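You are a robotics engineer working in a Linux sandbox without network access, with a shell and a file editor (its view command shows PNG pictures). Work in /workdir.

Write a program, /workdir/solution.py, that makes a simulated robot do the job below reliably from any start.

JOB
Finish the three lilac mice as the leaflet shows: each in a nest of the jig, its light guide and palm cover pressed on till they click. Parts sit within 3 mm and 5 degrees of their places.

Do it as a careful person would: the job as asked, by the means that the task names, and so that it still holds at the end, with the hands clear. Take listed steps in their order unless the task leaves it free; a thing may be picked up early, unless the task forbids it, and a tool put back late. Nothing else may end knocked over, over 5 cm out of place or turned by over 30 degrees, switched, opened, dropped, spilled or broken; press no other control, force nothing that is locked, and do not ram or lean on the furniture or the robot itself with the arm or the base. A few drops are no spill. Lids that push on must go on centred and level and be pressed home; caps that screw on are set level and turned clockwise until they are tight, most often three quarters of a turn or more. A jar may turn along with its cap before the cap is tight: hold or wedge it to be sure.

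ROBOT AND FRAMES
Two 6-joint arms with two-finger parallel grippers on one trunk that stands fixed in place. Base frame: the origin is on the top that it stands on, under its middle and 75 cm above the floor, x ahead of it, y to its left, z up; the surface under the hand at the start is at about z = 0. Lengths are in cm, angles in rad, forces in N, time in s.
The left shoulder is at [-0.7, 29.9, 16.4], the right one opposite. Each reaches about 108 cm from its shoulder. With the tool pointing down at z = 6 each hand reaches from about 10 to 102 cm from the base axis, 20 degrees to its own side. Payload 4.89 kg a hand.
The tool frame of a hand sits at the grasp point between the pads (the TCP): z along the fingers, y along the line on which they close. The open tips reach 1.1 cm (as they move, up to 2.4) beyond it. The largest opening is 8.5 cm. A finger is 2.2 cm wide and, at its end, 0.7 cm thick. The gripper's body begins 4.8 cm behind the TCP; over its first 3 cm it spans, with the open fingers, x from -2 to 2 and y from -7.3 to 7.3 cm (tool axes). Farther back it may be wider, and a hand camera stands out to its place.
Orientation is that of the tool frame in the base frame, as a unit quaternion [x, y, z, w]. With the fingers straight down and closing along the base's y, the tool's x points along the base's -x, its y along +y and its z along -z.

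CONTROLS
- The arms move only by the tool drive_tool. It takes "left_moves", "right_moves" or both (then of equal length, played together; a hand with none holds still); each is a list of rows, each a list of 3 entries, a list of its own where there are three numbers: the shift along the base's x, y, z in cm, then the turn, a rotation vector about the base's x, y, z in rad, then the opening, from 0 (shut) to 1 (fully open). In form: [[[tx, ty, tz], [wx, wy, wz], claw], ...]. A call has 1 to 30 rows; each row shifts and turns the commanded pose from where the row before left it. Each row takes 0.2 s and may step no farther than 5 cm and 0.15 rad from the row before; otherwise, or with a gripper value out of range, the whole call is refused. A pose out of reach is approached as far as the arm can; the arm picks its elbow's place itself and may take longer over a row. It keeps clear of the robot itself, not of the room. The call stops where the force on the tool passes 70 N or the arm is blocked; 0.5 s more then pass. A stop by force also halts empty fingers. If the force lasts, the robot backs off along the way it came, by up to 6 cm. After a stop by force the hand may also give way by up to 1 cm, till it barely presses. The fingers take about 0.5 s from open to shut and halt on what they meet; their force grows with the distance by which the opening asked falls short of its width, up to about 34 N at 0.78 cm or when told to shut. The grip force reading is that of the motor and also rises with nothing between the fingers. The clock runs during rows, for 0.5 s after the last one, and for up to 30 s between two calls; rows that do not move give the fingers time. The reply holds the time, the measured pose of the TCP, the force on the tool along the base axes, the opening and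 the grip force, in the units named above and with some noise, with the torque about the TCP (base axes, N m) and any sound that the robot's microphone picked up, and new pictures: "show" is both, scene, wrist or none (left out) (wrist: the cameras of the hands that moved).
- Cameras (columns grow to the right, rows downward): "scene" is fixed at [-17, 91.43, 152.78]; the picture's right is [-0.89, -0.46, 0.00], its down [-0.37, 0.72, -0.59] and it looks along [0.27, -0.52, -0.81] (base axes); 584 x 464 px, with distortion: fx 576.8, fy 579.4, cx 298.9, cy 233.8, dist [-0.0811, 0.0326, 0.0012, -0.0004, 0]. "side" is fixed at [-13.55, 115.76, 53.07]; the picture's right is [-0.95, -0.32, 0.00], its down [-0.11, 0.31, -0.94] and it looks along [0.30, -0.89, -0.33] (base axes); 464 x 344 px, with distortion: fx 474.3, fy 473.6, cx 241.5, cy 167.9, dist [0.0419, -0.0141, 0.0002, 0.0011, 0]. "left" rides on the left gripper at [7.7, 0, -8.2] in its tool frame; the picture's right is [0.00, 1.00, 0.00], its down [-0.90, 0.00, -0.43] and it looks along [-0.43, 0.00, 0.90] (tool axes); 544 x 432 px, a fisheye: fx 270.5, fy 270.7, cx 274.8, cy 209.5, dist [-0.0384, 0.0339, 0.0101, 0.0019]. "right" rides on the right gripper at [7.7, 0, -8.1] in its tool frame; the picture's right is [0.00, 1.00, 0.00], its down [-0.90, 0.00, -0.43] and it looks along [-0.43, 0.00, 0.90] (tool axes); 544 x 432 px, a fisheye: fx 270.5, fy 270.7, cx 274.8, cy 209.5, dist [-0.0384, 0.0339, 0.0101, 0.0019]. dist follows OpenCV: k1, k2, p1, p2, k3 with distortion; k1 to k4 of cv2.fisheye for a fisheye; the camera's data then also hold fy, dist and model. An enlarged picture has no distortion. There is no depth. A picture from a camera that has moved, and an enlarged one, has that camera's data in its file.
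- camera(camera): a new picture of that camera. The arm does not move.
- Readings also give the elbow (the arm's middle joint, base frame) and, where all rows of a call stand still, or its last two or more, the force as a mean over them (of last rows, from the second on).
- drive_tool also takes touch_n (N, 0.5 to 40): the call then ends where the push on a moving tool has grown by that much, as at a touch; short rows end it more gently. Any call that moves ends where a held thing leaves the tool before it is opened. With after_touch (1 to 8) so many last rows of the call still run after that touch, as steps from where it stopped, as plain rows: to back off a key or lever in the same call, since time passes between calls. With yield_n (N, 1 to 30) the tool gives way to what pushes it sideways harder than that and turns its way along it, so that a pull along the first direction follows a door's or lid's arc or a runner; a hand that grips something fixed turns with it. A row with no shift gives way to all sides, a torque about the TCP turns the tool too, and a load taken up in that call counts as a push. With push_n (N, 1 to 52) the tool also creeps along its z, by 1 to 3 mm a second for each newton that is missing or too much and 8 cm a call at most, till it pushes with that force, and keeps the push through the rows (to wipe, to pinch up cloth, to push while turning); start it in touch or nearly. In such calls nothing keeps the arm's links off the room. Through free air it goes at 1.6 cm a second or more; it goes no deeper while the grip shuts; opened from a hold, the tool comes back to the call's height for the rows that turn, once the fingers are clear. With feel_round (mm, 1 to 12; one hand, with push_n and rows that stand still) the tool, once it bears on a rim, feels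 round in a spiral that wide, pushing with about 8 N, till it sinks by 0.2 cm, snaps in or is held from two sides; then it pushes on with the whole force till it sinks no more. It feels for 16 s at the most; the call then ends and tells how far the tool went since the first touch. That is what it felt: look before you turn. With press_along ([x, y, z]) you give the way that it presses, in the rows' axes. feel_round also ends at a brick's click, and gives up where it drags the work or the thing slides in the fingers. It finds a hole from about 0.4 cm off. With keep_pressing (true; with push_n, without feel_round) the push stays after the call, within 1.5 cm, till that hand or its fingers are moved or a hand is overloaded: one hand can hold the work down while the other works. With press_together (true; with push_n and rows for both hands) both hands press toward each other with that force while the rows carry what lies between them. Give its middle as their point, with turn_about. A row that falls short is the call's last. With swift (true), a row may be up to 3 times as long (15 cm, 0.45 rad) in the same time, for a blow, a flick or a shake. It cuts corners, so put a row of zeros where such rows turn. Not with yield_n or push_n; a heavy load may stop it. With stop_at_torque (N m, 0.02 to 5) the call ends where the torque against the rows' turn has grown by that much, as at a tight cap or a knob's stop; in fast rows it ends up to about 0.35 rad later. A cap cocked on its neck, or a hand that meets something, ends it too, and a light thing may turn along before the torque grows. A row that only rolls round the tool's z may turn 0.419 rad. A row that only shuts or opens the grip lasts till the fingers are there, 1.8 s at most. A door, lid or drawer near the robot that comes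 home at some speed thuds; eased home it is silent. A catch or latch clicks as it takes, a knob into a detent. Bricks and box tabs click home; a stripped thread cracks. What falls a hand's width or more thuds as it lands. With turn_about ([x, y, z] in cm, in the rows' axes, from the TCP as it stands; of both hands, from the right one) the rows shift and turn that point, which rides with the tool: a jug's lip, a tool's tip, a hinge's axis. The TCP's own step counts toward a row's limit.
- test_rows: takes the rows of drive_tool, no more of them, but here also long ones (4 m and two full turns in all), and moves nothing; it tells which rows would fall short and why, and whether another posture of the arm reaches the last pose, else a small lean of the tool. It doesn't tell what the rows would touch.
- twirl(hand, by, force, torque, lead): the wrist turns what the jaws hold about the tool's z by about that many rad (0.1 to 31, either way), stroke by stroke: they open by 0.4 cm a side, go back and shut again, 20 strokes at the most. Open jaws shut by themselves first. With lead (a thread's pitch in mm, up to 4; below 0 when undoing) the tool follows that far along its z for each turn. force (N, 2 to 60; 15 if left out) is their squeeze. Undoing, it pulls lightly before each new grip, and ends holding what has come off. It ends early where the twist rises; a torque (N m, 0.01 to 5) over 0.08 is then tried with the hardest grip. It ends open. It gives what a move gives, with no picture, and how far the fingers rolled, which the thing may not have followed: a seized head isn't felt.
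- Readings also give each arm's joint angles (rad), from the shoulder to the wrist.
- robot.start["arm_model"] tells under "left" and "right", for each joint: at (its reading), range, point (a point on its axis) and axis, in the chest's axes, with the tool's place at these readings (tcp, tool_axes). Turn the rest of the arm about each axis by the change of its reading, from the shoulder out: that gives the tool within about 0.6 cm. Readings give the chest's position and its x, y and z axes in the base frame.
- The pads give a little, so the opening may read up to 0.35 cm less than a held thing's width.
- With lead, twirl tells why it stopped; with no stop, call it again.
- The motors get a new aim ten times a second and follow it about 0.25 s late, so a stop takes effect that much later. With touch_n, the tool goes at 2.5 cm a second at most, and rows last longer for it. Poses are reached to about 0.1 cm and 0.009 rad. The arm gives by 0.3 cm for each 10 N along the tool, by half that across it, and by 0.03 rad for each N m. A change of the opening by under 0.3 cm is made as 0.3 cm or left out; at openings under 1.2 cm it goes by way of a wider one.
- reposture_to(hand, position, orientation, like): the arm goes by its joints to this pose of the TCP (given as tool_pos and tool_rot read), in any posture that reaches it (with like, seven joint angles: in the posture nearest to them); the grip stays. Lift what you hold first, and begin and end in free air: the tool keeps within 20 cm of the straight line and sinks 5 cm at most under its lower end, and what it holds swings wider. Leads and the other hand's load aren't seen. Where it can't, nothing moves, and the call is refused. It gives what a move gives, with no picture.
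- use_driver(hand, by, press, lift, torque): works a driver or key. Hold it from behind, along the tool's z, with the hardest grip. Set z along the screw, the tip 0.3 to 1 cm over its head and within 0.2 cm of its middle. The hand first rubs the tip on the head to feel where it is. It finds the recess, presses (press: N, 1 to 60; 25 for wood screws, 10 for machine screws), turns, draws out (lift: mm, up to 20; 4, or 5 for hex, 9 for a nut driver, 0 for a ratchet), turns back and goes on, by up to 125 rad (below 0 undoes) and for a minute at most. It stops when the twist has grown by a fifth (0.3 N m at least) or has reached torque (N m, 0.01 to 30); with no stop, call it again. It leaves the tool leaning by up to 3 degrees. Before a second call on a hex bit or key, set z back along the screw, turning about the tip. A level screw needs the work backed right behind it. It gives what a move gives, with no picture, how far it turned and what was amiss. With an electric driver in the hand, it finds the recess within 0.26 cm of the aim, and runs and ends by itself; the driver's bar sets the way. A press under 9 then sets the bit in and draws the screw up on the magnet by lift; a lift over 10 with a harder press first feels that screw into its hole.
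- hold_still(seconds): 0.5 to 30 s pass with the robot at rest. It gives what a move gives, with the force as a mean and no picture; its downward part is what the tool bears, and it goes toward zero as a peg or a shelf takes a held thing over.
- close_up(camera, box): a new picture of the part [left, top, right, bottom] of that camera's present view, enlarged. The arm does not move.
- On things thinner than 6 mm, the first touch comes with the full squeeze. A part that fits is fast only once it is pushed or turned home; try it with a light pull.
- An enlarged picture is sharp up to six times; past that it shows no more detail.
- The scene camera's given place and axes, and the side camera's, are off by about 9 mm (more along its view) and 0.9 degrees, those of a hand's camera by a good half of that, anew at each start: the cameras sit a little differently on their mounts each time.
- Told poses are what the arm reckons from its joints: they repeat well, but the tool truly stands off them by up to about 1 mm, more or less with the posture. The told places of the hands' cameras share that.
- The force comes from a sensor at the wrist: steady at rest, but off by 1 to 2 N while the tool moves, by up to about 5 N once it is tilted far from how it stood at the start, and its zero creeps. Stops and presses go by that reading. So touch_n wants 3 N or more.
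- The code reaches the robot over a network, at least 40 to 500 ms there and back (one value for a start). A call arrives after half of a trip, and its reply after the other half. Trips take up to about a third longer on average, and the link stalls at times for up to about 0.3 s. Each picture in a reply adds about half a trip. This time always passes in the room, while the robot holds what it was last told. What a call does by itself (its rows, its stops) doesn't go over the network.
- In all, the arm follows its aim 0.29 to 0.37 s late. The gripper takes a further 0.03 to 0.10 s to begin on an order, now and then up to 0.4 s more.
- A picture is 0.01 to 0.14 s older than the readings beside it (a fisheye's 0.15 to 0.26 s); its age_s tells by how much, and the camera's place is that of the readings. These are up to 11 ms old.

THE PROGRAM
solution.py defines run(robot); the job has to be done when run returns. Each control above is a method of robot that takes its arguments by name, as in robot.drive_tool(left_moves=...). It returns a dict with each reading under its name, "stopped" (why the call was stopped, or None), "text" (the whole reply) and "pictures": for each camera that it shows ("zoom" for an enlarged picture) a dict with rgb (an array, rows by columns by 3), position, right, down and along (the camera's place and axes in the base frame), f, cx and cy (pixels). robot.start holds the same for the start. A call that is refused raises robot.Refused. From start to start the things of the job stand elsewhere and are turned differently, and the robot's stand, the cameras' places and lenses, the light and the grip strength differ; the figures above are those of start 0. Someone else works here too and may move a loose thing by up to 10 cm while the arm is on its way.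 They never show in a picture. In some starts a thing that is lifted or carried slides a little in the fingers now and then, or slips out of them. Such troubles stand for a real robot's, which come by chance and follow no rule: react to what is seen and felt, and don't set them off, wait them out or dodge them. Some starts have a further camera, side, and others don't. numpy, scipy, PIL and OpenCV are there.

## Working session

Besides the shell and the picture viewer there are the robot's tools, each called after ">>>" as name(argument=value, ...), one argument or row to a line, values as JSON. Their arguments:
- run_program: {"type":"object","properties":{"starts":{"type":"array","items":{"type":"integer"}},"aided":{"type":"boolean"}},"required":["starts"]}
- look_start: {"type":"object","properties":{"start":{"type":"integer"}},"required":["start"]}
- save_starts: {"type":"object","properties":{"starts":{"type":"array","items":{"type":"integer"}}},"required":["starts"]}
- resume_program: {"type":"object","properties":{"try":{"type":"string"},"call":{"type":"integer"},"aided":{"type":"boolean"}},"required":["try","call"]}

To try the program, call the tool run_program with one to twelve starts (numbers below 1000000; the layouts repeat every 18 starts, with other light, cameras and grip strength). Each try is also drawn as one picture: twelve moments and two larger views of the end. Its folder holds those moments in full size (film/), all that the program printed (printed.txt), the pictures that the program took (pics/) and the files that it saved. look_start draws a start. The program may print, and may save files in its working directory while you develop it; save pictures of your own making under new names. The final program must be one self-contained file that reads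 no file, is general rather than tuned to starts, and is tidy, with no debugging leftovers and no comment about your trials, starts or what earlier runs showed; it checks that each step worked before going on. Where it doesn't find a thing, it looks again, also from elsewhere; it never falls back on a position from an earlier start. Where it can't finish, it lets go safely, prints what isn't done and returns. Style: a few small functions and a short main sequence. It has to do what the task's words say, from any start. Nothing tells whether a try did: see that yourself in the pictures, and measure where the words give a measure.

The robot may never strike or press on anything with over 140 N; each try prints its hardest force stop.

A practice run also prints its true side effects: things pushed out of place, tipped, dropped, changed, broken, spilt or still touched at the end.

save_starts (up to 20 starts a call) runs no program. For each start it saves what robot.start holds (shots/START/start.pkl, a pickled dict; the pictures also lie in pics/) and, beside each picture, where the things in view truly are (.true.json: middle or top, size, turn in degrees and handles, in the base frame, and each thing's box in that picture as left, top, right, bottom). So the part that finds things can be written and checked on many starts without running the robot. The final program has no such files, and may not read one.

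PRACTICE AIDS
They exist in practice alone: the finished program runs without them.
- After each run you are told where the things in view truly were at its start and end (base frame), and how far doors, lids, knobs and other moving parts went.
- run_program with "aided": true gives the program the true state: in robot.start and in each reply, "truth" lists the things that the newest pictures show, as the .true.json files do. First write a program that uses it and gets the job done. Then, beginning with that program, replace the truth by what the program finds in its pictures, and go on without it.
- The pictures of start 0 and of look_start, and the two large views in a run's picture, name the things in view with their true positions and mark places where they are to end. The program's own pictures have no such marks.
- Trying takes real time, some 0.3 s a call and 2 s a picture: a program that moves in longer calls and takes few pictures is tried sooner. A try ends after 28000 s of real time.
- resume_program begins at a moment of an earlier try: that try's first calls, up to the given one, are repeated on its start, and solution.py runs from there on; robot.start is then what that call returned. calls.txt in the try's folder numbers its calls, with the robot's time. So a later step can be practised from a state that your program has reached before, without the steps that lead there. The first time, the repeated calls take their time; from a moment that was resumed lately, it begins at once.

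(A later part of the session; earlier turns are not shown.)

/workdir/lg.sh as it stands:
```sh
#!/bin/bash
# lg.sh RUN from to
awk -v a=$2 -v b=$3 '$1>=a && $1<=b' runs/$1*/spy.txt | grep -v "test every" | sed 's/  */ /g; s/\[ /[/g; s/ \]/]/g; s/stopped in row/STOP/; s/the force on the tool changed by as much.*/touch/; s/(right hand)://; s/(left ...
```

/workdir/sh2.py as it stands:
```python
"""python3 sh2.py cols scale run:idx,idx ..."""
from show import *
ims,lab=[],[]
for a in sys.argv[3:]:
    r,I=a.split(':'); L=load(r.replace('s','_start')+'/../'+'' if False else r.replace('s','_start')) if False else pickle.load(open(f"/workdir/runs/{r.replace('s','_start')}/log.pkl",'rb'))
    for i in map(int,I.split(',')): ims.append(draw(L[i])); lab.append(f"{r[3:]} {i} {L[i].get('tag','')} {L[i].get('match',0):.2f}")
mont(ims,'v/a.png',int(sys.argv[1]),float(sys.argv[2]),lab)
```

>>> run_program(
  starts=[430,431,432,433,434,435,436,437],
)

```text
start 430: the program ran to its end; ended at 2268 s after 1112 calls; force stops 0; side effects: none; picture: runs/083_start430/film.png
truly, at the start (base frame, cm): bare lilac mouse middle [13.8, 0.5, 1.9], turned 149.0 degrees; bare lilac mouse middle [38.0, 27.1, 1.9], turned 159.0 degrees; bare lilac mouse middle [39.6, 48.7, 1.9], turned -53.0 degrees; pink light guide middle [28.8, -23.8, 1.6], turned -90.0 degrees; lilac palm cover middle [27.6, -34.0, 1.6], turned -96.0 degrees; pink light guide middle [37.0, -23.8, 1.6], turned -90.0 degrees; lilac palm cover middle [35.9, -32.4, 1.6], turned -92.0 degrees; pink light guide middle [45.2, -23.8, 1.6], turned -90.0 degrees; lilac palm cover middle [44.2, -33.5, 1.6], turned -105.0 degrees; leaflet middle [60.5, 7.1, 13.3], turned -74.0 degrees; right mouse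 button middle [40.6, 28.9, 2.7], turned to -0.0 degrees (shut 0.0, open 1.0); yellow speed button middle [38.3, 28.0, 3.4], slid to -0.0 (shut 0.0, open 0.1); scroll wheel middle [39.2, 30.3, 2.4], turned to -0.0 degrees (shut 0.0, open 360.0); left mouse button middle [37.2, 30.2, 2.7], turned to -0.0 degrees (shut 0.0, open 1.0); brass weight middle [43.0, -70.0, 0.8], turned -90.0 degrees; yellow scroll wheel middle [36.0, -69.5, 1.8], turned -90.0 degrees
truly, at the end (base frame, cm): bare lilac mouse middle [37.7, 9.9, 2.9], turned -90.0 degrees; bare lilac mouse middle [37.6, -10.1, 2.9], turned -90.0 degrees; bare lilac mouse middle [37.6, -0.1, 2.9], turned -90.0 degrees; pink light guide middle [38.7, -10.1, 3.8], turned -90.0 degrees; lilac palm cover middle [41.5, 9.9, 3.4], turned -90.0 degrees; pink light guide middle [38.7, 9.9, 3.8], turned -90.0 degrees; lilac palm cover middle [41.4, 0.0, 3.4], turned -89.0 degrees; pink light guide middle [38.7, -0.1, 3.8], turned 90.0 degrees; lilac palm cover middle [41.5, -10.1, 3.4], turned -90.0 degrees; yellow speed button middle [36.7, 9.9, 4.4], slid to -0.0 (shut 0.0, open 0.1); left mouse button middle [35.0, 8.1, 3.7], turned to -0.0 degrees (shut 0.0, open 1.0); right mouse button middle [35.0, 11.7, 3.7], turned to -0.0 degrees (shut 0.0, open 1.0); yellow thumb button middle [36.4, 6.8, 3.2], slid to -0.0 (shut 0.0, open 0.1); leaflet middle [60.5, 7.1, 13.3], turned -74.0 degrees; yellow speed button middle [36.6, -0.1, 4.4], slid to -0.0 (shut 0.0, open 0.1); scroll wheel middle [34.2, 9.9, 3.4], turned to 0.1 degrees (shut 0.0, open 360.0)
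truly, parts that move: right mouse button turns from 0 (shut) to 1 (open) degrees: -0 at the start, -0 to -0 on the way, -0 at the end; yellow speed button slides from 0 (shut) to 1 (open) mm: -0 at the start, -0 to -0 on the way, -0 at the end; scroll wheel turns from 0 (shut) to 360 (open) degrees: -0 at the start, -0 to 0.1 on the way, 0.1 at the end; left mouse button turns from 0 (shut) to 1 (open) degrees: -0 at the start, -0 to -0 on the way, -0 at the end; yellow thumb button slides from 0 (shut) to 1 (open) mm: -0 at the start, -0 to -0 on the way, -0 at the end; right mouse button turns from 0 (shut) to 1 (open) degrees: -0 at the start, -0 to -0 on the way, -0 at the end; right mouse button turns from 0 (shut) to 1 (open) degrees: -0 at the start, -0 to -0 on the way, -0 at the end; right mouse button turns from 0 (shut) to 1 (open) degrees: -0 at the start, -0 to -0 on the way, -0 at the end
129 mouse has slipped out.
182 left : stopped in row 6 (left hand): held thing left
212 left : stopped in row 4 (left hand): held thing left
239 fallen guide was not gripped.
307 left : stopped in row 11 (left hand): held thing lef
408 no guide was found.
693 held after 1
718 held after 1
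776 left : out of reach.
836 held after 2
913 held after 1
994 held after 1
1107 DONE after 1
calls 1112 pics 214 t 2267.9 real 1835

start 431: the program ran to its end; ended at 1450 s after 789 calls; force stops 1, the hardest at 70 N; side effects: none; picture: runs/083_start431/film.png
truly, at the start (base frame, cm): bare lilac mouse middle [13.2, -8.8, 1.9], turned -7.0 degrees; bare lilac mouse middle [13.8, 26.4, 1.9], turned 74.0 degrees; bare lilac mouse middle [35.2, 46.3, 1.9], turned 66.0 degrees; pink light guide middle [23.8, -28.8, 1.6], turned -90.0 degrees; lilac palm cover middle [23.5, -39.0, 1.6], turned -92.0 degrees; pink light guide middle [32.0, -28.8, 1.6], turned -90.0 degrees; lilac palm cover middle [31.2, -37.1, 1.6], turned -94.0 degrees; pink light guide middle [40.2, -28.8, 1.6], turned -90.0 degrees; lilac palm cover middle [38.9, -39.1, 1.6], turned -88.0 degrees; leaflet middle [56.0, -9.3, 13.3], turned -81.0 degrees; brass weight middle [38.0, -75.0, 0.8], turned -90.0 degrees; yellow scroll wheel middle [31.0, -74.5, 1.8], turned -90.0 degrees; blue click switch middle [24.5, -73.5, 1.6], turned -90.0 degrees; yellow thumb button middle [16.1, -10.5, 2.2], slid to -0.0 (shut 0.0, open 0.1); green circuit board middle [31.6, -84.2, 2.1], turned -90.0 degrees; left mouse button middle [14.7, -11.7, 2.7], turned to -0.0 degrees (shut 0.0, open 1.0)
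truly, at the end (base frame, cm): bare lilac mouse middle [32.7, 4.9, 2.9], turned -90.0 degrees; bare lilac mouse middle [32.6, -4.9, 2.9], turned -89.0 degrees; bare lilac mouse middle [32.7, -15.1, 2.9], turned -88.0 degrees; pink light guide middle [33.8, 4.9, 3.8], turned -90.0 degrees; lilac palm cover middle [36.6, 4.9, 3.4], turned -89.0 degrees; pink light guide middle [33.7, -4.9, 3.8], turned -89.0 degrees; lilac palm cover middle [36.5, -4.8, 3.4], turned -90.0 degrees; pink light guide middle [33.8, -15.1, 3.8], turned -89.0 degrees; lilac palm cover middle [36.6, -15.0, 3.4], turned -88.0 degrees; yellow speed button middle [31.8, 4.9, 4.4], slid to -0.0 (shut 0.0, open 0.1); right mouse button middle [30.1, 6.8, 3.7], turned to -0.0 degrees (shut 0.0, open 1.0); left mouse button middle [30.1, 3.1, 3.7], turned to -0.0 degrees (shut 0.0, open 1.0); yellow speed button middle [31.7, -4.9, 4.4], slid to -0.0 (shut 0.0, open 0.1); yellow thumb button middle [31.5, 1.9, 3.2], slid to -0.0 (shut 0.0, open 0.1); scroll wheel middle [29.3, 4.9, 3.4], turned to -0.0 degrees (shut 0.0, open 360.0); right mouse button middle [30.0, -3.1, 3.7], turned to -0.0 degrees (shut 0.0, open 1.0)
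truly, parts that move: yellow thumb button slides from 0 (shut) to 1 (open) mm: -0 at the start, -0 to -0 on the way, -0 at the end; left mouse button turns from 0 (shut) to 1 (open) degrees: -0 at the start, -0 to -0 on the way, -0 at the end; yellow speed button slides from 0 (shut) to 1 (open) mm: -0 at the start, -0 to -0 on the way, -0 at the end; right mouse button turns from 0 (shut) to 1 (open) degrees: -0 at the start, -0 to -0 on the way, -0 at the end; scroll wheel turns from 0 (shut) to 360 (open) degrees: -0 at the start, -0 to -0 on the way, -0 at the end; left mouse button turns from 0 (shut) to 1 (open) degrees: -0 at the start, -0 to -0 on the way, -0 at the end; left mouse button turns from 0 (shut) to 1 (open) degrees: -0 at the start, -0 to -0 on the way, -0 at the end; right mouse button turns from 0 (shut) to 1 (open) degrees: -0 at the start, -0 to -0 on the way, -0 at the end
422 left : out of reach.
462 held after 2
541 held after 1
561 palm cover is not between fingers.
589 palm cover is not between fingers.
620 held after 3
645 held after 1
675 held after 1
784 DONE after 1
calls 789 pics 146 t 1450.1 real 1130

start 432: the program ran to its end; ended at 1455 s after 809 calls; force stops 1, the hardest at 70 N; side effects: none; picture: runs/083_start432/film.png
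truly, at the start (base frame, cm): bare lilac mouse middle [26.8, 18.0, 1.9], turned -22.0 degrees; bare lilac mouse middle [42.2, 19.2, 1.9], turned -19.0 degrees; bare lilac mouse middle [23.6, 35.3, 1.9], turned 176.0 degrees; pink light guide middle [28.8, -33.8, 1.6], turned -90.0 degrees; lilac palm cover middle [28.0, -43.6, 1.6], turned -89.0 degrees; pink light guide middle [37.0, -33.8, 1.6], turned -90.0 degrees; lilac palm cover middle [36.7, -42.6, 1.6], turned -92.0 degrees; pink light guide middle [45.2, -33.8, 1.6], turned -90.0 degrees; lilac palm cover middle [45.7, -42.6, 1.6], turned -82.0 degrees; leaflet middle [65.3, -10.2, 13.3], turned -90.0 degrees; left mouse button middle [43.1, 16.1, 2.7], turned to -0.0 degrees (shut 0.0, open 1.0); scroll wheel middle [41.1, 16.0, 2.4], turned to -0.0 degrees (shut 0.0, open 360.0); yellow thumb button middle [44.7, 17.0, 2.2], slid to -0.0 (shut 0.0, open 0.1); yellow speed button middle [41.9, 18.3, 3.4], slid to -0.0 (shut 0.0, open 0.1); right mouse button middle [39.6, 17.3, 2.7], turned to -0.0 degrees (shut 0.0, open 1.0); yellow thumb button middle [29.2, 15.7, 2.2], slid to -0.0 (shut 0.0, open 0.1)
truly, at the end (base frame, cm): bare lilac mouse middle [37.8, -10.1, 2.9], turned -90.0 degrees; bare lilac mouse middle [37.7, -20.0, 2.9], turned -90.0 degrees; bare lilac mouse middle [37.7, -0.1, 2.9], turned -90.0 degrees; pink light guide middle [38.8, -10.1, 3.8], turned -90.0 degrees; lilac palm cover middle [41.6, -0.1, 3.4], turned -90.0 degrees; pink light guide middle [38.8, -20.0, 3.8], turned -90.0 degrees; lilac palm cover middle [41.6, -10.1, 3.4], turned -91.0 degrees; pink light guide middle [38.8, -0.1, 3.8], turned -91.0 degrees; lilac palm cover middle [41.6, -20.0, 3.4], turned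 -90.0 degrees; yellow speed button middle [36.8, -0.1, 4.4], slid to -0.0 (shut 0.0, open 0.1); right mouse button middle [35.1, 1.8, 3.7], turned to -0.0 degrees (shut 0.0, open 1.0); left mouse button middle [35.1, -1.9, 3.7], turned to -0.0 degrees (shut 0.0, open 1.0); yellow thumb button middle [36.4, -3.1, 3.2], slid to -0.0 (shut 0.0, open 0.1); yellow speed button middle [36.8, -10.1, 4.4], slid to -0.0 (shut 0.0, open 0.1); scroll wheel middle [34.3, -0.1, 3.4], turned to -0.0 degrees (shut 0.0, open 360.0); right mouse button middle [35.1, -8.2, 3.7], turned to -0.0 degrees (shut 0.0, open 1.0)
truly, parts that move: left mouse button turns from 0 (shut) to 1 (open) degrees: -0 at the start, -0 to -0 on the way, -0 at the end; scroll wheel turns from 0 (shut) to 360 (open) degrees: -0 at the start, -0.2 to -0 on the way, -0 at the end; yellow thumb button slides from 0 (shut) to 1 (open) mm: -0 at the start, -0 to -0 on the way, -0 at the end; yellow speed button slides from 0 (shut) to 1 (open) mm: -0 at the start, -0 to -0 on the way, -0 at the end; right mouse button turns from 0 (shut) to 1 (open) degrees: -0 at the start, -0 to -0 on the way, -0 at the end; right mouse button turns from 0 (shut) to 1 (open) degrees: -0 at the start, -0 to -0 on the way, -0 at the end; right mouse button turns from 0 (shut) to 1 (open) degrees: -0 at the start, -0 to -0 on the way, -0 at the end; right mouse button turns from 0 (shut) to 1 (open) degrees: -0 at the start, -0 to -0 on the way, -0 at the end
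166 right : stopped in row 12 (right hand): held thing l
304 no guide was found.
517 held after 1
542 held after 1
567 held after 1
584 palm cover is not there.
658 held after 2
684 held after 1
804 DONE after 2
calls 809 pics 160 t 1454.5 real 1144

start 433: the program ran to its end; ended at 1642 s after 922 calls; force stops 1, the hardest at 70 N; side effects: none; picture: runs/083_start433/film.png
truly, at the start (base frame, cm): bare lilac mouse middle [31.9, 17.0, 1.9], turned -62.0 degrees; bare lilac mouse middle [18.2, 31.6, 1.9], turned 66.0 degrees; bare lilac mouse middle [37.8, 37.4, 1.9], turned 176.0 degrees; pink light guide middle [23.8, -28.8, 1.6], turned -90.0 degrees; lilac palm cover middle [24.6, -37.3, 1.6], turned -87.0 degrees; pink light guide middle [32.0, -28.8, 1.6], turned -90.0 degrees; lilac palm cover middle [31.9, -37.4, 1.6], turned -93.0 degrees; pink light guide middle [40.2, -28.8, 1.6], turned -90.0 degrees; lilac palm cover middle [39.4, -38.0, 1.6], turned -83.0 degrees; leaflet middle [58.0, -9.9, 13.3], turned -82.0 degrees; yellow thumb button middle [32.3, 13.7, 2.2], slid to -0.0 (shut 0.0, open 0.1); left mouse button middle [30.4, 14.1, 2.7], turned to -0.0 degrees (shut 0.0, open 1.0); yellow speed button middle [31.1, 16.5, 3.4], slid to -0.0 (shut 0.0, open 0.1); scroll wheel middle [28.9, 15.3, 2.4], turned to -0.0 degrees (shut 0.0, open 360.0); right mouse button middle [28.7, 17.3, 2.7], turned to -0.0 degrees (shut 0.0, open 1.0)
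truly, at the end (base frame, cm): bare lilac mouse middle [32.6, -15.1, 2.9], turned -93.0 degrees; bare lilac mouse middle [32.7, 5.0, 2.9], turned -90.0 degrees; bare lilac mouse middle [32.6, -4.9, 2.9], turned -90.0 degrees; pink light guide middle [33.7, 5.1, 3.8], turned -90.0 degrees; lilac palm cover middle [40.0, -10.0, 2.2], turned -108.0 degrees; pink light guide middle [33.6, -4.9, 3.8], turned -90.0 degrees; lilac palm cover middle [36.4, -4.9, 3.4], turned -89.0 degrees; pink light guide middle [33.7, -15.1, 3.8], turned -93.0 degrees; lilac palm cover middle [36.5, -15.3, 3.4], turned -92.0 degrees; yellow speed button middle [31.6, -4.9, 4.4], slid to -0.0 (shut 0.0, open 0.1); yellow thumb button middle [31.3, -8.0, 3.2], slid to -0.0 (shut 0.0, open 0.1); yellow speed button middle [31.7, -15.0, 4.4], slid to -0.0 (shut 0.0, open 0.1); left mouse button middle [29.9, -6.7, 3.7], turned to -0.0 degrees (shut 0.0, open 1.0); right mouse button middle [30.1, -13.1, 3.7], turned to -0.0 degrees (shut 0.0, open 1.0); scroll wheel middle [29.1, -4.9, 3.4], turned to -0.0 degrees (shut 0.0, open 360.0); right mouse button middle [29.9, -3.1, 3.7], turned to -0.0 degrees (shut 0.0, open 1.0)
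truly, parts that move: yellow thumb button slides from 0 (shut) to 1 (open) mm: -0 at the start, -0 to -0 on the way, -0 at the end; left mouse button turns from 0 (shut) to 1 (open) degrees: -0 at the start, -0 to -0 on the way, -0 at the end; yellow speed button slides from 0 (shut) to 1 (open) mm: -0 at the start, -0 to -0 on the way, -0 at the end; scroll wheel turns from 0 (shut) to 360 (open) degrees: -0 at the start, -0 to -0 on the way, -0 at the end; right mouse button turns from 0 (shut) to 1 (open) degrees: -0 at the start, -0 to -0 on the way, -0 at the end; left mouse button turns from 0 (shut) to 1 (open) degrees: -0 at the start, -0 to -0 on the way, -0 at the end; left mouse button turns from 0 (shut) to 1 (open) degrees: -0 at the start, -0 to -0 on the way, -0 at the end; right mouse button turns from 0 (shut) to 1 (open) degrees: -0 at the start, -0 to -0 on the way, -0 at the end
418 held after 1
501 held after 1
582 held after 1
637 palm cover is not between fingers.
694 palm cover is not between fingers.
722 palm cover is not between fingers.
750 palm cover is not between fingers.
778 palm cover is not between fingers.
806 palm cover is not between fingers.
834 palm cover is not between fingers.
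862 palm cover is not between fingers.
890 palm cover is not between fingers.
918 palm cover is not between fingers.
t['since']>12: raise RuntimeError('GAVE UP')
                       ^^^^^^^^^^^^^^^^^^^^^^^^^^^^^
RuntimeError: GAVE UP

calls 922 pics 183 t 1642.1 real 1340

start 434: the program ran to its end; ended at 1399 s after 792 calls; force stops 1, the hardest at 70 N; side effects: none; picture: runs/083_start434/film.png
truly, at the start (base frame, cm): bare lilac mouse middle [13.8, 1.0, 1.9], turned -28.0 degrees; bare lilac mouse middle [30.1, 35.3, 1.9], turned -69.0 degrees; bare lilac mouse middle [49.9, 48.2, 1.9], turned 154.0 degrees; pink light guide middle [28.8, -23.8, 1.6], turned -90.0 degrees; lilac palm cover middle [29.3, -33.8, 1.6], turned -95.0 degrees; pink light guide middle [37.0, -23.8, 1.6], turned -90.0 degrees; lilac palm cover middle [36.9, -34.3, 1.6], turned -87.0 degrees; pink light guide middle [45.2, -23.8, 1.6], turned -90.0 degrees; lilac palm cover middle [45.9, -33.3, 1.6], turned -92.0 degrees; leaflet middle [65.5, -10.6, 13.3], turned -96.0 degrees; yellow thumb button middle [15.9, -1.5, 2.2], slid to -0.0 (shut 0.0, open 0.1); yellow speed button middle [13.4, 0.2, 3.4], slid to -0.0 (shut 0.0, open 0.1); left mouse button middle [14.2, -2.2, 2.7], turned to -0.0 degrees (shut 0.0, open 1.0); yellow thumb button middle [30.0, 32.0, 2.2], slid to -0.0 (shut 0.0, open 0.1); left mouse button middle [28.3, 32.6, 2.7], turned to -0.0 degrees (shut 0.0, open 1.0); brass weight middle [43.0, -70.0, 0.8], turned -90.0 degrees
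truly, at the end (base frame, cm): bare lilac mouse middle [37.6, 9.9, 2.9], turned -90.0 degrees; bare lilac mouse middle [37.7, -9.8, 2.9], turned -89.0 degrees; bare lilac mouse middle [37.6, 0.1, 2.9], turned -90.0 degrees; pink light guide middle [38.7, 9.9, 3.8], turned -91.0 degrees; lilac palm cover middle [41.5, 9.9, 3.4], turned -90.0 degrees; pink light guide middle [38.6, 0.1, 3.8], turned -90.0 degrees; lilac palm cover middle [41.4, 0.1, 3.4], turned -89.0 degrees; pink light guide middle [38.8, -9.8, 3.8], turned -90.0 degrees; lilac palm cover middle [41.6, -9.8, 3.4], turned -88.0 degrees; yellow speed button middle [36.7, 9.9, 4.4], slid to -0.0 (shut 0.0, open 0.1); right mouse button middle [35.0, 11.7, 3.7], turned to -0.0 degrees (shut 0.0, open 1.0); left mouse button middle [35.0, 8.1, 3.7], turned to -0.0 degrees (shut 0.0, open 1.0); yellow speed button middle [36.6, 0.1, 4.4], slid to -0.0 (shut 0.0, open 0.1); yellow thumb button middle [36.4, 6.8, 3.2], slid to -0.0 (shut 0.0, open 0.1); scroll wheel middle [34.2, 9.9, 3.4], turned to -0.0 degrees (shut 0.0, open 360.0); right mouse button middle [34.9, 1.9, 3.7], turned to -0.0 degrees (shut 0.0, open 1.0)
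truly, parts that move: yellow thumb button slides from 0 (shut) to 1 (open) mm: -0 at the start, -0 to -0 on the way, -0 at the end; yellow speed button slides from 0 (shut) to 1 (open) mm: -0 at the start, -0 to -0 on the way, -0 at the end; left mouse button turns from 0 (shut) to 1 (open) degrees: -0 at the start, -0 to -0 on the way, -0 at the end; left mouse button turns from 0 (shut) to 1 (open) degrees: -0 at the start, -0 to -0 on the way, -0 at the end; scroll wheel turns from 0 (shut) to 360 (open) degrees: -0 at the start, -0 to -0 on the way, -0 at the end; left mouse button turns from 0 (shut) to 1 (open) degrees: -0 at the start, -0 to -0 on the way, -0 at the end; right mouse button turns from 0 (shut) to 1 (open) degrees: -0 at the start, -0 to -0 on the way, -0 at the end; scroll wheel turns from 0 (shut) to 360 (open) degrees: -0 at the start, -0 to -0 on the way, -0 at the end
267 guide has slipped out.
396 held after 1
429 held after 1
510 held after 1
596 held after 2
676 held after 1
787 DONE after 1
calls 792 pics 153 t 1399.0 real 1081

start 435: the program ran to its end; ended at 1323 s after 749 calls; force stops 0; side effects: none; picture: runs/083_start435/film.png
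truly, at the start (base frame, cm): bare lilac mouse middle [21.3, 15.9, 1.9], turned -54.0 degrees; bare lilac mouse middle [24.4, 29.7, 1.9], turned -86.0 degrees; bare lilac mouse middle [44.5, 42.4, 1.9], turned -91.0 degrees; pink light guide middle [23.8, -28.8, 1.6], turned -90.0 degrees; lilac palm cover middle [23.7, -39.3, 1.6], turned -95.0 degrees; pink light guide middle [32.0, -28.8, 1.6], turned -90.0 degrees; lilac palm cover middle [32.2, -39.0, 1.6], turned -92.0 degrees; pink light guide middle [40.2, -28.8, 1.6], turned -90.0 degrees; lilac palm cover middle [40.5, -38.0, 1.6], turned -76.0 degrees; leaflet middle [55.9, 6.8, 13.3], turned -90.0 degrees; brass weight middle [38.0, -75.0, 0.8], turned -90.0 degrees; yellow scroll wheel middle [31.0, -74.5, 1.8], turned -90.0 degrees
truly, at the end (base frame, cm): bare lilac mouse middle [32.6, -4.8, 2.9], turned -90.0 degrees; bare lilac mouse middle [32.7, -15.0, 2.9], turned -90.0 degrees; bare lilac mouse middle [32.7, 4.8, 2.9], turned -90.0 degrees; pink light guide middle [33.7, 4.8, 3.8], turned -90.0 degrees; lilac palm cover middle [36.5, 4.8, 3.4], turned -90.0 degrees; pink light guide middle [33.7, -4.8, 3.8], turned -90.0 degrees; lilac palm cover middle [36.5, -4.8, 3.4], turned -90.0 degrees; pink light guide middle [33.8, -15.0, 3.8], turned 90.0 degrees; lilac palm cover middle [36.6, -15.0, 3.4], turned -89.0 degrees; yellow speed button middle [31.7, 4.8, 4.4], slid to -0.0 (shut 0.0, open 0.1); left mouse button middle [30.0, 3.0, 3.7], turned to -0.0 degrees (shut 0.0, open 1.0); right mouse button middle [30.0, 6.7, 3.7], turned to -0.0 degrees (shut 0.0, open 1.0); yellow speed button middle [31.7, -4.8, 4.4], slid to -0.0 (shut 0.0, open 0.1); yellow thumb button middle [31.4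, 1.8, 3.2], slid to -0.0 (shut 0.0, open 0.1); scroll wheel middle [29.2, 4.8, 3.4], turned to 0.0 degrees (shut 0.0, open 360.0); leaflet middle [55.9, 6.8, 13.3], turned -90.0 degrees
truly, parts that move: yellow speed button slides from 0 (shut) to 1 (open) mm: -0 at the start, -0 to -0 on the way, -0 at the end; left mouse button turns from 0 (shut) to 1 (open) degrees: -0 at the start, -0 to -0 on the way, -0 at the end; right mouse button turns from 0 (shut) to 1 (open) degrees: -0 at the start, -0 to -0 on the way, -0 at the end; scroll wheel turns from 0 (shut) to 360 (open) degrees: -0 at the start, -0 to -0 on the way, 0 at the end; yellow thumb button slides from 0 (shut) to 1 (open) mm: -0 at the start, -0 to -0 on the way, -0 at the end; right mouse button turns from 0 (shut) to 1 (open) degrees: -0 at the start, -0 to -0 on the way, -0 at the end; right mouse button turns from 0 (shut) to 1 (open) degrees: -0 at the start, -0 to -0 on the way, -0 at the end; left mouse button turns from 0 (shut) to 1 (open) degrees: -0 at the start, -0 to -0 on the way, -0 at the end
161 left : stopped in row 13 (left hand): held thing lef
297 right : stopped in row 4 (right hand): held thing le
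531 held after 1
561 held after 1
586 held after 1
611 held after 1
636 held after 1
744 DONE after 1
calls 749 pics 140 t 1323.3 real 1061

start 436: the program ran to its end; ended at 1717 s after 867 calls; force stops 0; side effects: none; picture: runs/083_start436/film.png
truly, at the start (base frame, cm): bare lilac mouse middle [30.3, 33.0, 1.9], turned -107.0 degrees; bare lilac mouse middle [13.9, 3.5, 1.9], turned 29.0 degrees; bare lilac mouse middle [38.4, 47.7, 1.9], turned -143.0 degrees; pink light guide middle [28.8, -23.8, 1.6], turned -90.0 degrees; lilac palm cover middle [28.7, -34.3, 1.6], turned -95.0 degrees; pink light guide middle [37.0, -23.8, 1.6], turned -90.0 degrees; lilac palm cover middle [36.8, -34.5, 1.6], turned -89.0 degrees; pink light guide middle [45.2, -23.8, 1.6], turned -90.0 degrees; lilac palm cover middle [44.5, -33.2, 1.6], turned -87.0 degrees; leaflet middle [65.6, 0.2, 13.3], turned -88.0 degrees; yellow speed button middle [29.4, 33.2, 3.4], slid to -0.0 (shut 0.0, open 0.1); yellow thumb button middle [28.2, 30.4, 2.2], slid to -0.0 (shut 0.0, open 0.1); left mouse button middle [27.2, 32.0, 2.7], turned to -0.0 degrees (shut 0.0, open 1.0); right mouse button middle [28.3, 35.5, 2.7], turned to -0.0 degrees (shut 0.0, open 1.0); scroll wheel middle [27.0, 34.0, 2.4], turned to -0.0 degrees (shut 0.0, open 360.0); yellow speed button middle [37.8, 48.5, 3.4], slid to -0.0 (shut 0.0, open 0.1)
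truly, at the end (base frame, cm): bare lilac mouse middle [37.6, -10.1, 2.9], turned -89.0 degrees; bare lilac mouse middle [37.7, 9.9, 2.9], turned -90.0 degrees; bare lilac mouse middle [37.6, 0.0, 2.9], turned -90.0 degrees; pink light guide middle [38.8, 9.9, 3.8], turned -90.0 degrees; lilac palm cover middle [41.6, 9.9, 3.4], turned -90.0 degrees; pink light guide middle [38.7, 0.0, 3.8], turned -90.0 degrees; lilac palm cover middle [41.5, 0.0, 3.4], turned -91.0 degrees; pink light guide middle [38.7, -10.0, 3.8], turned -89.0 degrees; lilac palm cover middle [41.5, -10.0, 3.4], turned -90.0 degrees; yellow speed button middle [36.7, 9.9, 4.4], slid to -0.0 (shut 0.0, open 0.1); left mouse button middle [35.0, 8.1, 3.7], turned to -0.0 degrees (shut 0.0, open 1.0); right mouse button middle [35.1, 11.8, 3.7], turned to -0.0 degrees (shut 0.0, open 1.0); yellow speed button middle [36.7, 0.0, 4.4], slid to -0.0 (shut 0.0, open 0.1); yellow thumb button middle [36.4, 6.9, 3.2], slid to -0.0 (shut 0.0, open 0.1); scroll wheel middle [34.3, 10.0, 3.4], turned to -0.0 degrees (shut 0.0, open 360.0); right mouse button middle [35.0, 1.9, 3.7], turned to -0.0 degrees (shut 0.0, open 1.0)
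truly, parts that move: yellow speed button slides from 0 (shut) to 1 (open) mm: -0 at the start, -0 to -0 on the way, -0 at the end; yellow thumb button slides from 0 (shut) to 1 (open) mm: -0 at the start, -0 to -0 on the way, -0 at the end; left mouse button turns from 0 (shut) to 1 (open) degrees: -0 at the start, -0 to -0 on the way, -0 at the end; right mouse button turns from 0 (shut) to 1 (open) degrees: -0 at the start, -0 to -0 on the way, -0 at the end; scroll wheel turns from 0 (shut) to 360 (open) degrees: -0 at the start, -0 to -0 on the way, -0 at the end; right mouse button turns from 0 (shut) to 1 (open) degrees: -0 at the start, -0 to -0 on the way, -0 at the end; right mouse button turns from 0 (shut) to 1 (open) degrees: -0 at the start, -0 to -0 on the way, -0 at the end; left mouse button turns from 0 (shut) to 1 (open) degrees: -0 at the start, -0 to -0 on the way, -0 at the end
418 held after 1
494 held after 1
574 held after 1
629 left : out of reach.
690 held after 2
718 held after 1
748 tipped palm cover is not there.
862 DONE after 2
calls 867 pics 167 t 1716.9 real 1321

start 437: the program ran to its end; ended at 1845 s after 873 calls; force stops 0; side effects: none; picture: runs/083_start437/film.png
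truly, at the start (base frame, cm): bare lilac mouse middle [23.6, 20.2, 1.9], turned 101.0 degrees; bare lilac mouse middle [48.1, 22.2, 1.9], turned -77.0 degrees; bare lilac mouse middle [29.7, 38.5, 1.9], turned -84.0 degrees; pink light guide middle [23.8, -23.8, 1.6], turned -90.0 degrees; lilac palm cover middle [22.5, -34.0, 1.6], turned -95.0 degrees; pink light guide middle [32.0, -23.8, 1.6], turned -90.0 degrees; lilac palm cover middle [32.5, -33.3, 1.6], turned -87.0 degrees; pink light guide middle [40.2, -23.8, 1.6], turned -90.0 degrees; lilac palm cover middle [40.8, -34.1, 1.6], turned -83.0 degrees; leaflet middle [59.1, -6.7, 13.3], turned -95.0 degrees; yellow thumb button middle [47.5, 18.9, 2.2], slid to -0.0 (shut 0.0, open 0.1); yellow speed button middle [47.1, 22.0, 3.4], slid to -0.0 (shut 0.0, open 0.1); left mouse button middle [45.9, 19.9, 2.7], turned to -0.0 degrees (shut 0.0, open 1.0); scroll wheel middle [44.7, 21.5, 2.4], turned to -0.0 degrees (shut 0.0, open 360.0); right mouse button middle [45.1, 23.4, 2.7], turned to -0.0 degrees (shut 0.0, open 1.0); brass weight middle [38.0, -70.0, 0.8], turned -90.0 degrees
truly, at the end (base frame, cm): bare lilac mouse middle [32.6, 9.9, 2.9], turned -90.0 degrees; bare lilac mouse middle [32.6, -0.1, 2.9], turned -92.0 degrees; bare lilac mouse middle [32.6, -10.0, 2.9], turned -90.0 degrees; pink light guide middle [33.7, 9.9, 3.8], turned -90.0 degrees; lilac palm cover middle [36.5, 10.0, 3.4], turned -89.0 degrees; pink light guide middle [33.7, -0.1, 3.8], turned -93.0 degrees; lilac palm cover middle [36.5, -0.2, 3.4], turned -92.0 degrees; pink light guide middle [33.7, -10.0, 3.8], turned -91.0 degrees; lilac palm cover middle [36.5, -10.1, 3.4], turned -90.0 degrees; yellow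 speed button middle [31.6, 9.9, 4.4], slid to -0.0 (shut 0.0, open 0.1); right mouse button middle [29.9, 11.8, 3.7], turned to -0.0 degrees (shut 0.0, open 1.0); left mouse button middle [30.0, 8.1, 3.7], turned to -0.0 degrees (shut 0.0, open 1.0); yellow thumb button middle [31.4, 6.9, 3.2], slid to -0.0 (shut 0.0, open 0.1); scroll wheel middle [29.2, 9.9, 3.4], turned to -0.0 degrees (shut 0.0, open 360.0); yellow speed button middle [31.6, -0.1, 4.4], slid to -0.0 (shut 0.0, open 0.1); right mouse button middle [30.0, 1.8, 3.7], turned to -0.0 degrees (shut 0.0, open 1.0)
truly, parts that move: yellow thumb button slides from 0 (shut) to 1 (open) mm: -0 at the start, -0 to -0 on the way, -0 at the end; yellow speed button slides from 0 (shut) to 1 (open) mm: -0 at the start, -0 to -0 on the way, -0 at the end; left mouse button turns from 0 (shut) to 1 (open) degrees: -0 at the start, -0 to -0 on the way, -0 at the end; scroll wheel turns from 0 (shut) to 360 (open) degrees: -0 at the start, -0 to 0.1 on the way, -0 at the end; right mouse button turns from 0 (shut) to 1 (open) degrees: -0 at the start, -0 to -0 on the way, -0 at the end; right mouse button turns from 0 (shut) to 1 (open) degrees: -0 at the start, -0 to -0 on the way, -0 at the end; right mouse button turns from 0 (shut) to 1 (open) degrees: -0 at the start, -0 to -0 on the way, -0 at the end; right mouse button turns from 0 (shut) to 1 (open) degrees: -0 at the start, -0 to -0 on the way, -0 at the end
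72 mouse has slipped out.
155 left : stopped in row 16 (left hand): held thing lef
450 held after 1
530 held after 1
613 held after 1
697 held after 1
777 held after 1
868 DONE after 1
calls 873 pics 167 t 1844.8 real 1424
```

```bash
cd /workdir; ./lg.sh 083_start433 583 730 150 | grep -E " [MRIP] |PRINT|STOP|ITEM|DROP|push_n"; grep -h "SLIDE" runs/083_start43*/spy.txt
```

```text
586 DROP [6.9 -6.4 6.2 -54.6 0. 0.]
586 PRINT Trying again: INJECTED.
595 R l tipped #113 m=[0.78 0.88] at [37.89 -9.54 2.81 -56.43 -2.01 -17.4]
601 PRINT Trying again: the palm cover has to be set down first.
603 l 5 t 1078.4 p [37.97, -9.96, 10.44] F [0.7, -0.5, -0.2] w 5.76 g 0.0 STOP 3  the held thing left the tool; the commanded pose is now the measured
611 R l tipped #115 m=[0.76 0.85] at [39.11 -9.74 3.11 -33.89 2.03 -16.52]
612 PRINT SLIDE [7.1 -4.7] 4.7 3.2
616 l 20 {'push_n': 7, 'yield_n': 12} t 1107.2 p [42.31, -9.9, 4.79] F [1.0, 0.1, 0.6] w 0.0 g 36.7 
622 R l tipped #117 m=[0.8 0.88] at [39.07 -9.83 2.66 -37.21 -1.56 -13.35]
630 I #119 m=0.93 at [39. -9.78 2.96 -35.78 -0.46 -15.48] up 0.01
634 M pick_up l cover #121 m=0.98 at [38.98 -9.78 2.89 -35.78] d [-0.02 0.01 -0.06 -0.05 -0.17 0.42]
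636 l 17 {'touch_n': 6} t 1146.0 p [38.47, -8.91, 4.53] F [0.8, 0.6, 2.3] w 7.52 g 0.1 STOP 14  touch
637 M pick_up l cover #122 m=0.93 at [38.98 -9.81 2.88 -35.85] d [0.03 -0.02 -0.02 -0.09 -0.06 0.24]
637 PRINT Trying again: the palm cover is not between the fingers.
646 R l tipped #124 m=[0.83 0.89] at [39.11 -9.85 2.52 -37.44 -1.34 -12.93]
647 PRINT SLIDE [7.1 -4.8] 4.0 3.1
650 l 18 {'touch_n': 3} t 1167.5 p [39.2, -9.92, 6.76] F [0.8, 1.0, 1.8] w 0.0 g 34.9 STOP 12  touch
651 l 20 {'push_n': 7, 'yield_n': 12} t 1172.2 p [42.23, -10.16, 4.55] F [1.5, -0.3, 3.3] w 0.0 g 36.2 
657 R l palm c #126 m=[0.84 0.89] at [39.2 -9.83 2.4 -35.39 -1.18 -13.12]
662 M pick_up l cover #127 m=0.97 at [39.01 -9.79 2.87 -35.42] d [-0.17 -0.18 0.45 0.12 0.64 -1.89]
664 l 17 {'touch_n': 6} t 1191.1 p [38.48, -8.92, 4.48] F [0.9, -0.5, 2.2] w 7.52 g 0.6 STOP 14  touch
665 M pick_up l cover #128 m=0.89 at [38.99 -9.8 2.86 -35.4] d [-0.01 -0.02 -0.02 0.01 -0.07 0.37]
667 l 7 {'touch_n': 12} t 1195.2 p [38.89, -8.9, 4.57] F [2.6, -0.4, -0.8] w 5.89 g 5.9 STOP 4  touch
667 PRINT Trying again: the palm cover had to be turned first.
676 R l palm c #130 m=[0.83 0.8] at [39.79 -10.03 1.75 -23.46 -9.96 0.25]
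677 PRINT SLIDE [7.7 -5.] 3.0 2.6
680 l 17 {'touch_n': 3} t 1217.5 p [39.77, -10.07, 5.73] F [1.6, -0.3, 1.9] w 0.0 g 36.2 STOP 13  touch
681 l 20 {'push_n': 7, 'yield_n': 12} t 1222.2 p [42.27, -10.16, 4.85] F [1.6, 2.3, 4.9] w 0.0 g 35.7 
687 R l palm c #132 m=[0.85 0.78] at [39.8 -10.02 1.93 -22.33 -9.72 0.08]
691 M pick_up l cover #133 m=0.89 at [39.74 -10.05 2.02 -22.28] d [-0.03 -0.05 0.1 0.05 0.36 -0.03]
693 l 17 {'touch_n': 6} t 1239.7 p [38.66, -9.62, 5.76] F [0.9, 1.0, 2.1] w 7.52 g 0.5 STOP 6  touch
694 M pick_up l cover #134 m=0.88 at [39.74 -10.03 2.04 -21.99] d [0. 0.02 0.02 0.28 0.14 0.09]
694 PRINT Trying again: the palm cover is not between the fingers.
703 R l palm c #136 m=[0.87 0.78] at [39.87 -10.06 1.71 -22.31 -10.1 0.3]
704 PRINT SLIDE [7.8 -5.] 2.9 2.5
707 l 18 {'touch_n': 3} t 1261.8 p [39.9, -10.07, 5.7] F [1.1, 0.2, 1.2] w 0.0 g 36.4 STOP 12  touch
708 l 20 {'push_n': 7, 'yield_n': 12} t 1266.5 p [42.41, -10.17, 4.78] F [1.2, 0.2, 4.7] w 0.0 g 36.1 
714 R l palm c #138 m=[0.89 0.82] at [39.92 -10.03 1.79 -22.03 -9.94 0.16]
719 M pick_up l cover #139 m=0.98 at [39.72 -10. 2.07 -22.26] d [-0.15 -0.04 0.32 -0.22 0.76 -0.08]
721 l 17 {'touch_n': 6} t 1289.3 p [38.63, -9.59, 5.78] F [1.3, 1.2, 2.4] w 7.49 g 0.1 STOP 6  touch
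722 M pick_up l cover #140 m=0.96 at [39.77 -10.01 2.09 -22.04] d [0.05 0. 0.01 0.22 0.61 -0.04]
722 PRINT Trying again: the palm cover is not between the fingers.
571 PRINT SLIDE [11.   2.1] 2.9 1.5
600 PRINT SLIDE [11.1  2.1] 2.9 1.4
612 PRINT SLIDE [ 7.1 -4.7] 4.7 3.2
647 PRINT SLIDE [ 7.1 -4.8] 4.0 3.1
677 PRINT SLIDE [ 7.7 -5. ] 3.0 2.6
704 PRINT SLIDE [ 7.8 -5. ] 2.9 2.5
733 PRINT SLIDE [ 7.9 -5. ] 3.1 2.5
760 PRINT SLIDE [ 7.9 -5. ] 3.0 2.5
789 PRINT SLIDE [ 8.1 -5. ] 3.0 2.3
816 PRINT SLIDE [ 8.1 -5. ] 3.1 2.3
845 PRINT SLIDE [ 8.2 -5. ] 3.0 2.3
872 PRINT SLIDE [ 8.2 -4.9] 3.1 2.3
901 PRINT SLIDE [ 8.2 -5. ] 3.1 2.3
```

```bash
cd /workdir; python3 sh2.py 4 0.6 083s433:113,115,121,130,133,136,139,140; ./lg.sh 083_start431 556 622 150 | grep -E " [MRIP] |PRINT|STOP|ITEM|DROP|push_n"
```

```text
558 M pick_up l cover #104 m=0.97 at [43.03 -2.91 1.82 -171.21] d [-0.07 0.03 -0.01 0.15 -0.22 0.09]
560 l 17 {'touch_n': 6} t 1021.9 p [45.2, -2.79, 5.95] F [-1.6, -0.5, 1.5] w 7.52 g 0.1  STOP 4  touch
561 M pick_up l cover #105 m=0.98 at [43.01 -2.93 1.83 -171.27] d [0.02 0.02 0. -0.06 -0.07 -0.07]
561 PRINT Trying again: the palm cover is not between the fingers.
570 R l palm c #107 m=[0.98 0.97] at [42.97 -2.91 1.89 -171.35 -23.42 -2.23]
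571 PRINT SLIDE [11. 2.1] 2.9 1.5
575 l 20 {'push_n': 7, 'yield_n': 12} t 1052.4 p [44.4, -2.8, 5.11] F [-1.3, 1.2, 6.0] w 0.0 g 27.0 
581 R l palm c #109 m=[0.97 0.97] at [43.11 -2.87 1.85 -172.31 -26.79 -0.06]
586 M pick_up l cover #110 m=1.00 at [43.15 -2.88 1.85 -172.08] d [-0.04 0.02 0.01 0.21 0.29 0.46]
588 l 18 {'touch_n': 6} t 1076.8 p [45.53, -2.67, 5.61] F [-2.0, -0.7, 1.9] w 7.48 g 0.0  STOP 5  touch
589 M pick_up l cover #111 m=1.00 at [43.13 -2.88 1.83 -172.17] d [0.01 -0. -0.02 -0.09 0.03 -0.12]
589 PRINT Trying again: the palm cover is not between the fingers.
599 R l palm c #113 m=[0.98 0.97] at [43.08 -2.87 1.92 -171.96 -26.05 -0.17]
600 PRINT SLIDE [11.1 2.1] 2.9 1.4
603 l 18 {'touch_n': 3} t 1106.9 p [43.08, -2.86, 5.21] F [-0.6, -0.3, 1.5] w 0.0 g 26.6  STOP 16  touch
604 l 20 {'push_n': 7, 'yield_n': 12} t 1111.7 p [44.38, -2.76, 5.1] F [-2.3, -1.6, 6.7] w 0.0 g 26.7 
610 R l palm c #115 m=[0.98 0.97] at [43.11 -2.81 1.89 -173.64 -25.65 -0.02]
614 M pick_up l cover #116 m=0.98 at [43.18 -2.82 1.79 -173.66] d [-0.11 0.02 -0.07 -0.02 -0.31 -0.02]
617 M pick_up l cover #117 m=0.98 at [43.14 -2.82 1.8 -173.59] d [0.04 -0.01 -0. 0.06 0.45 0.04]
620 PRINT held after 3
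```

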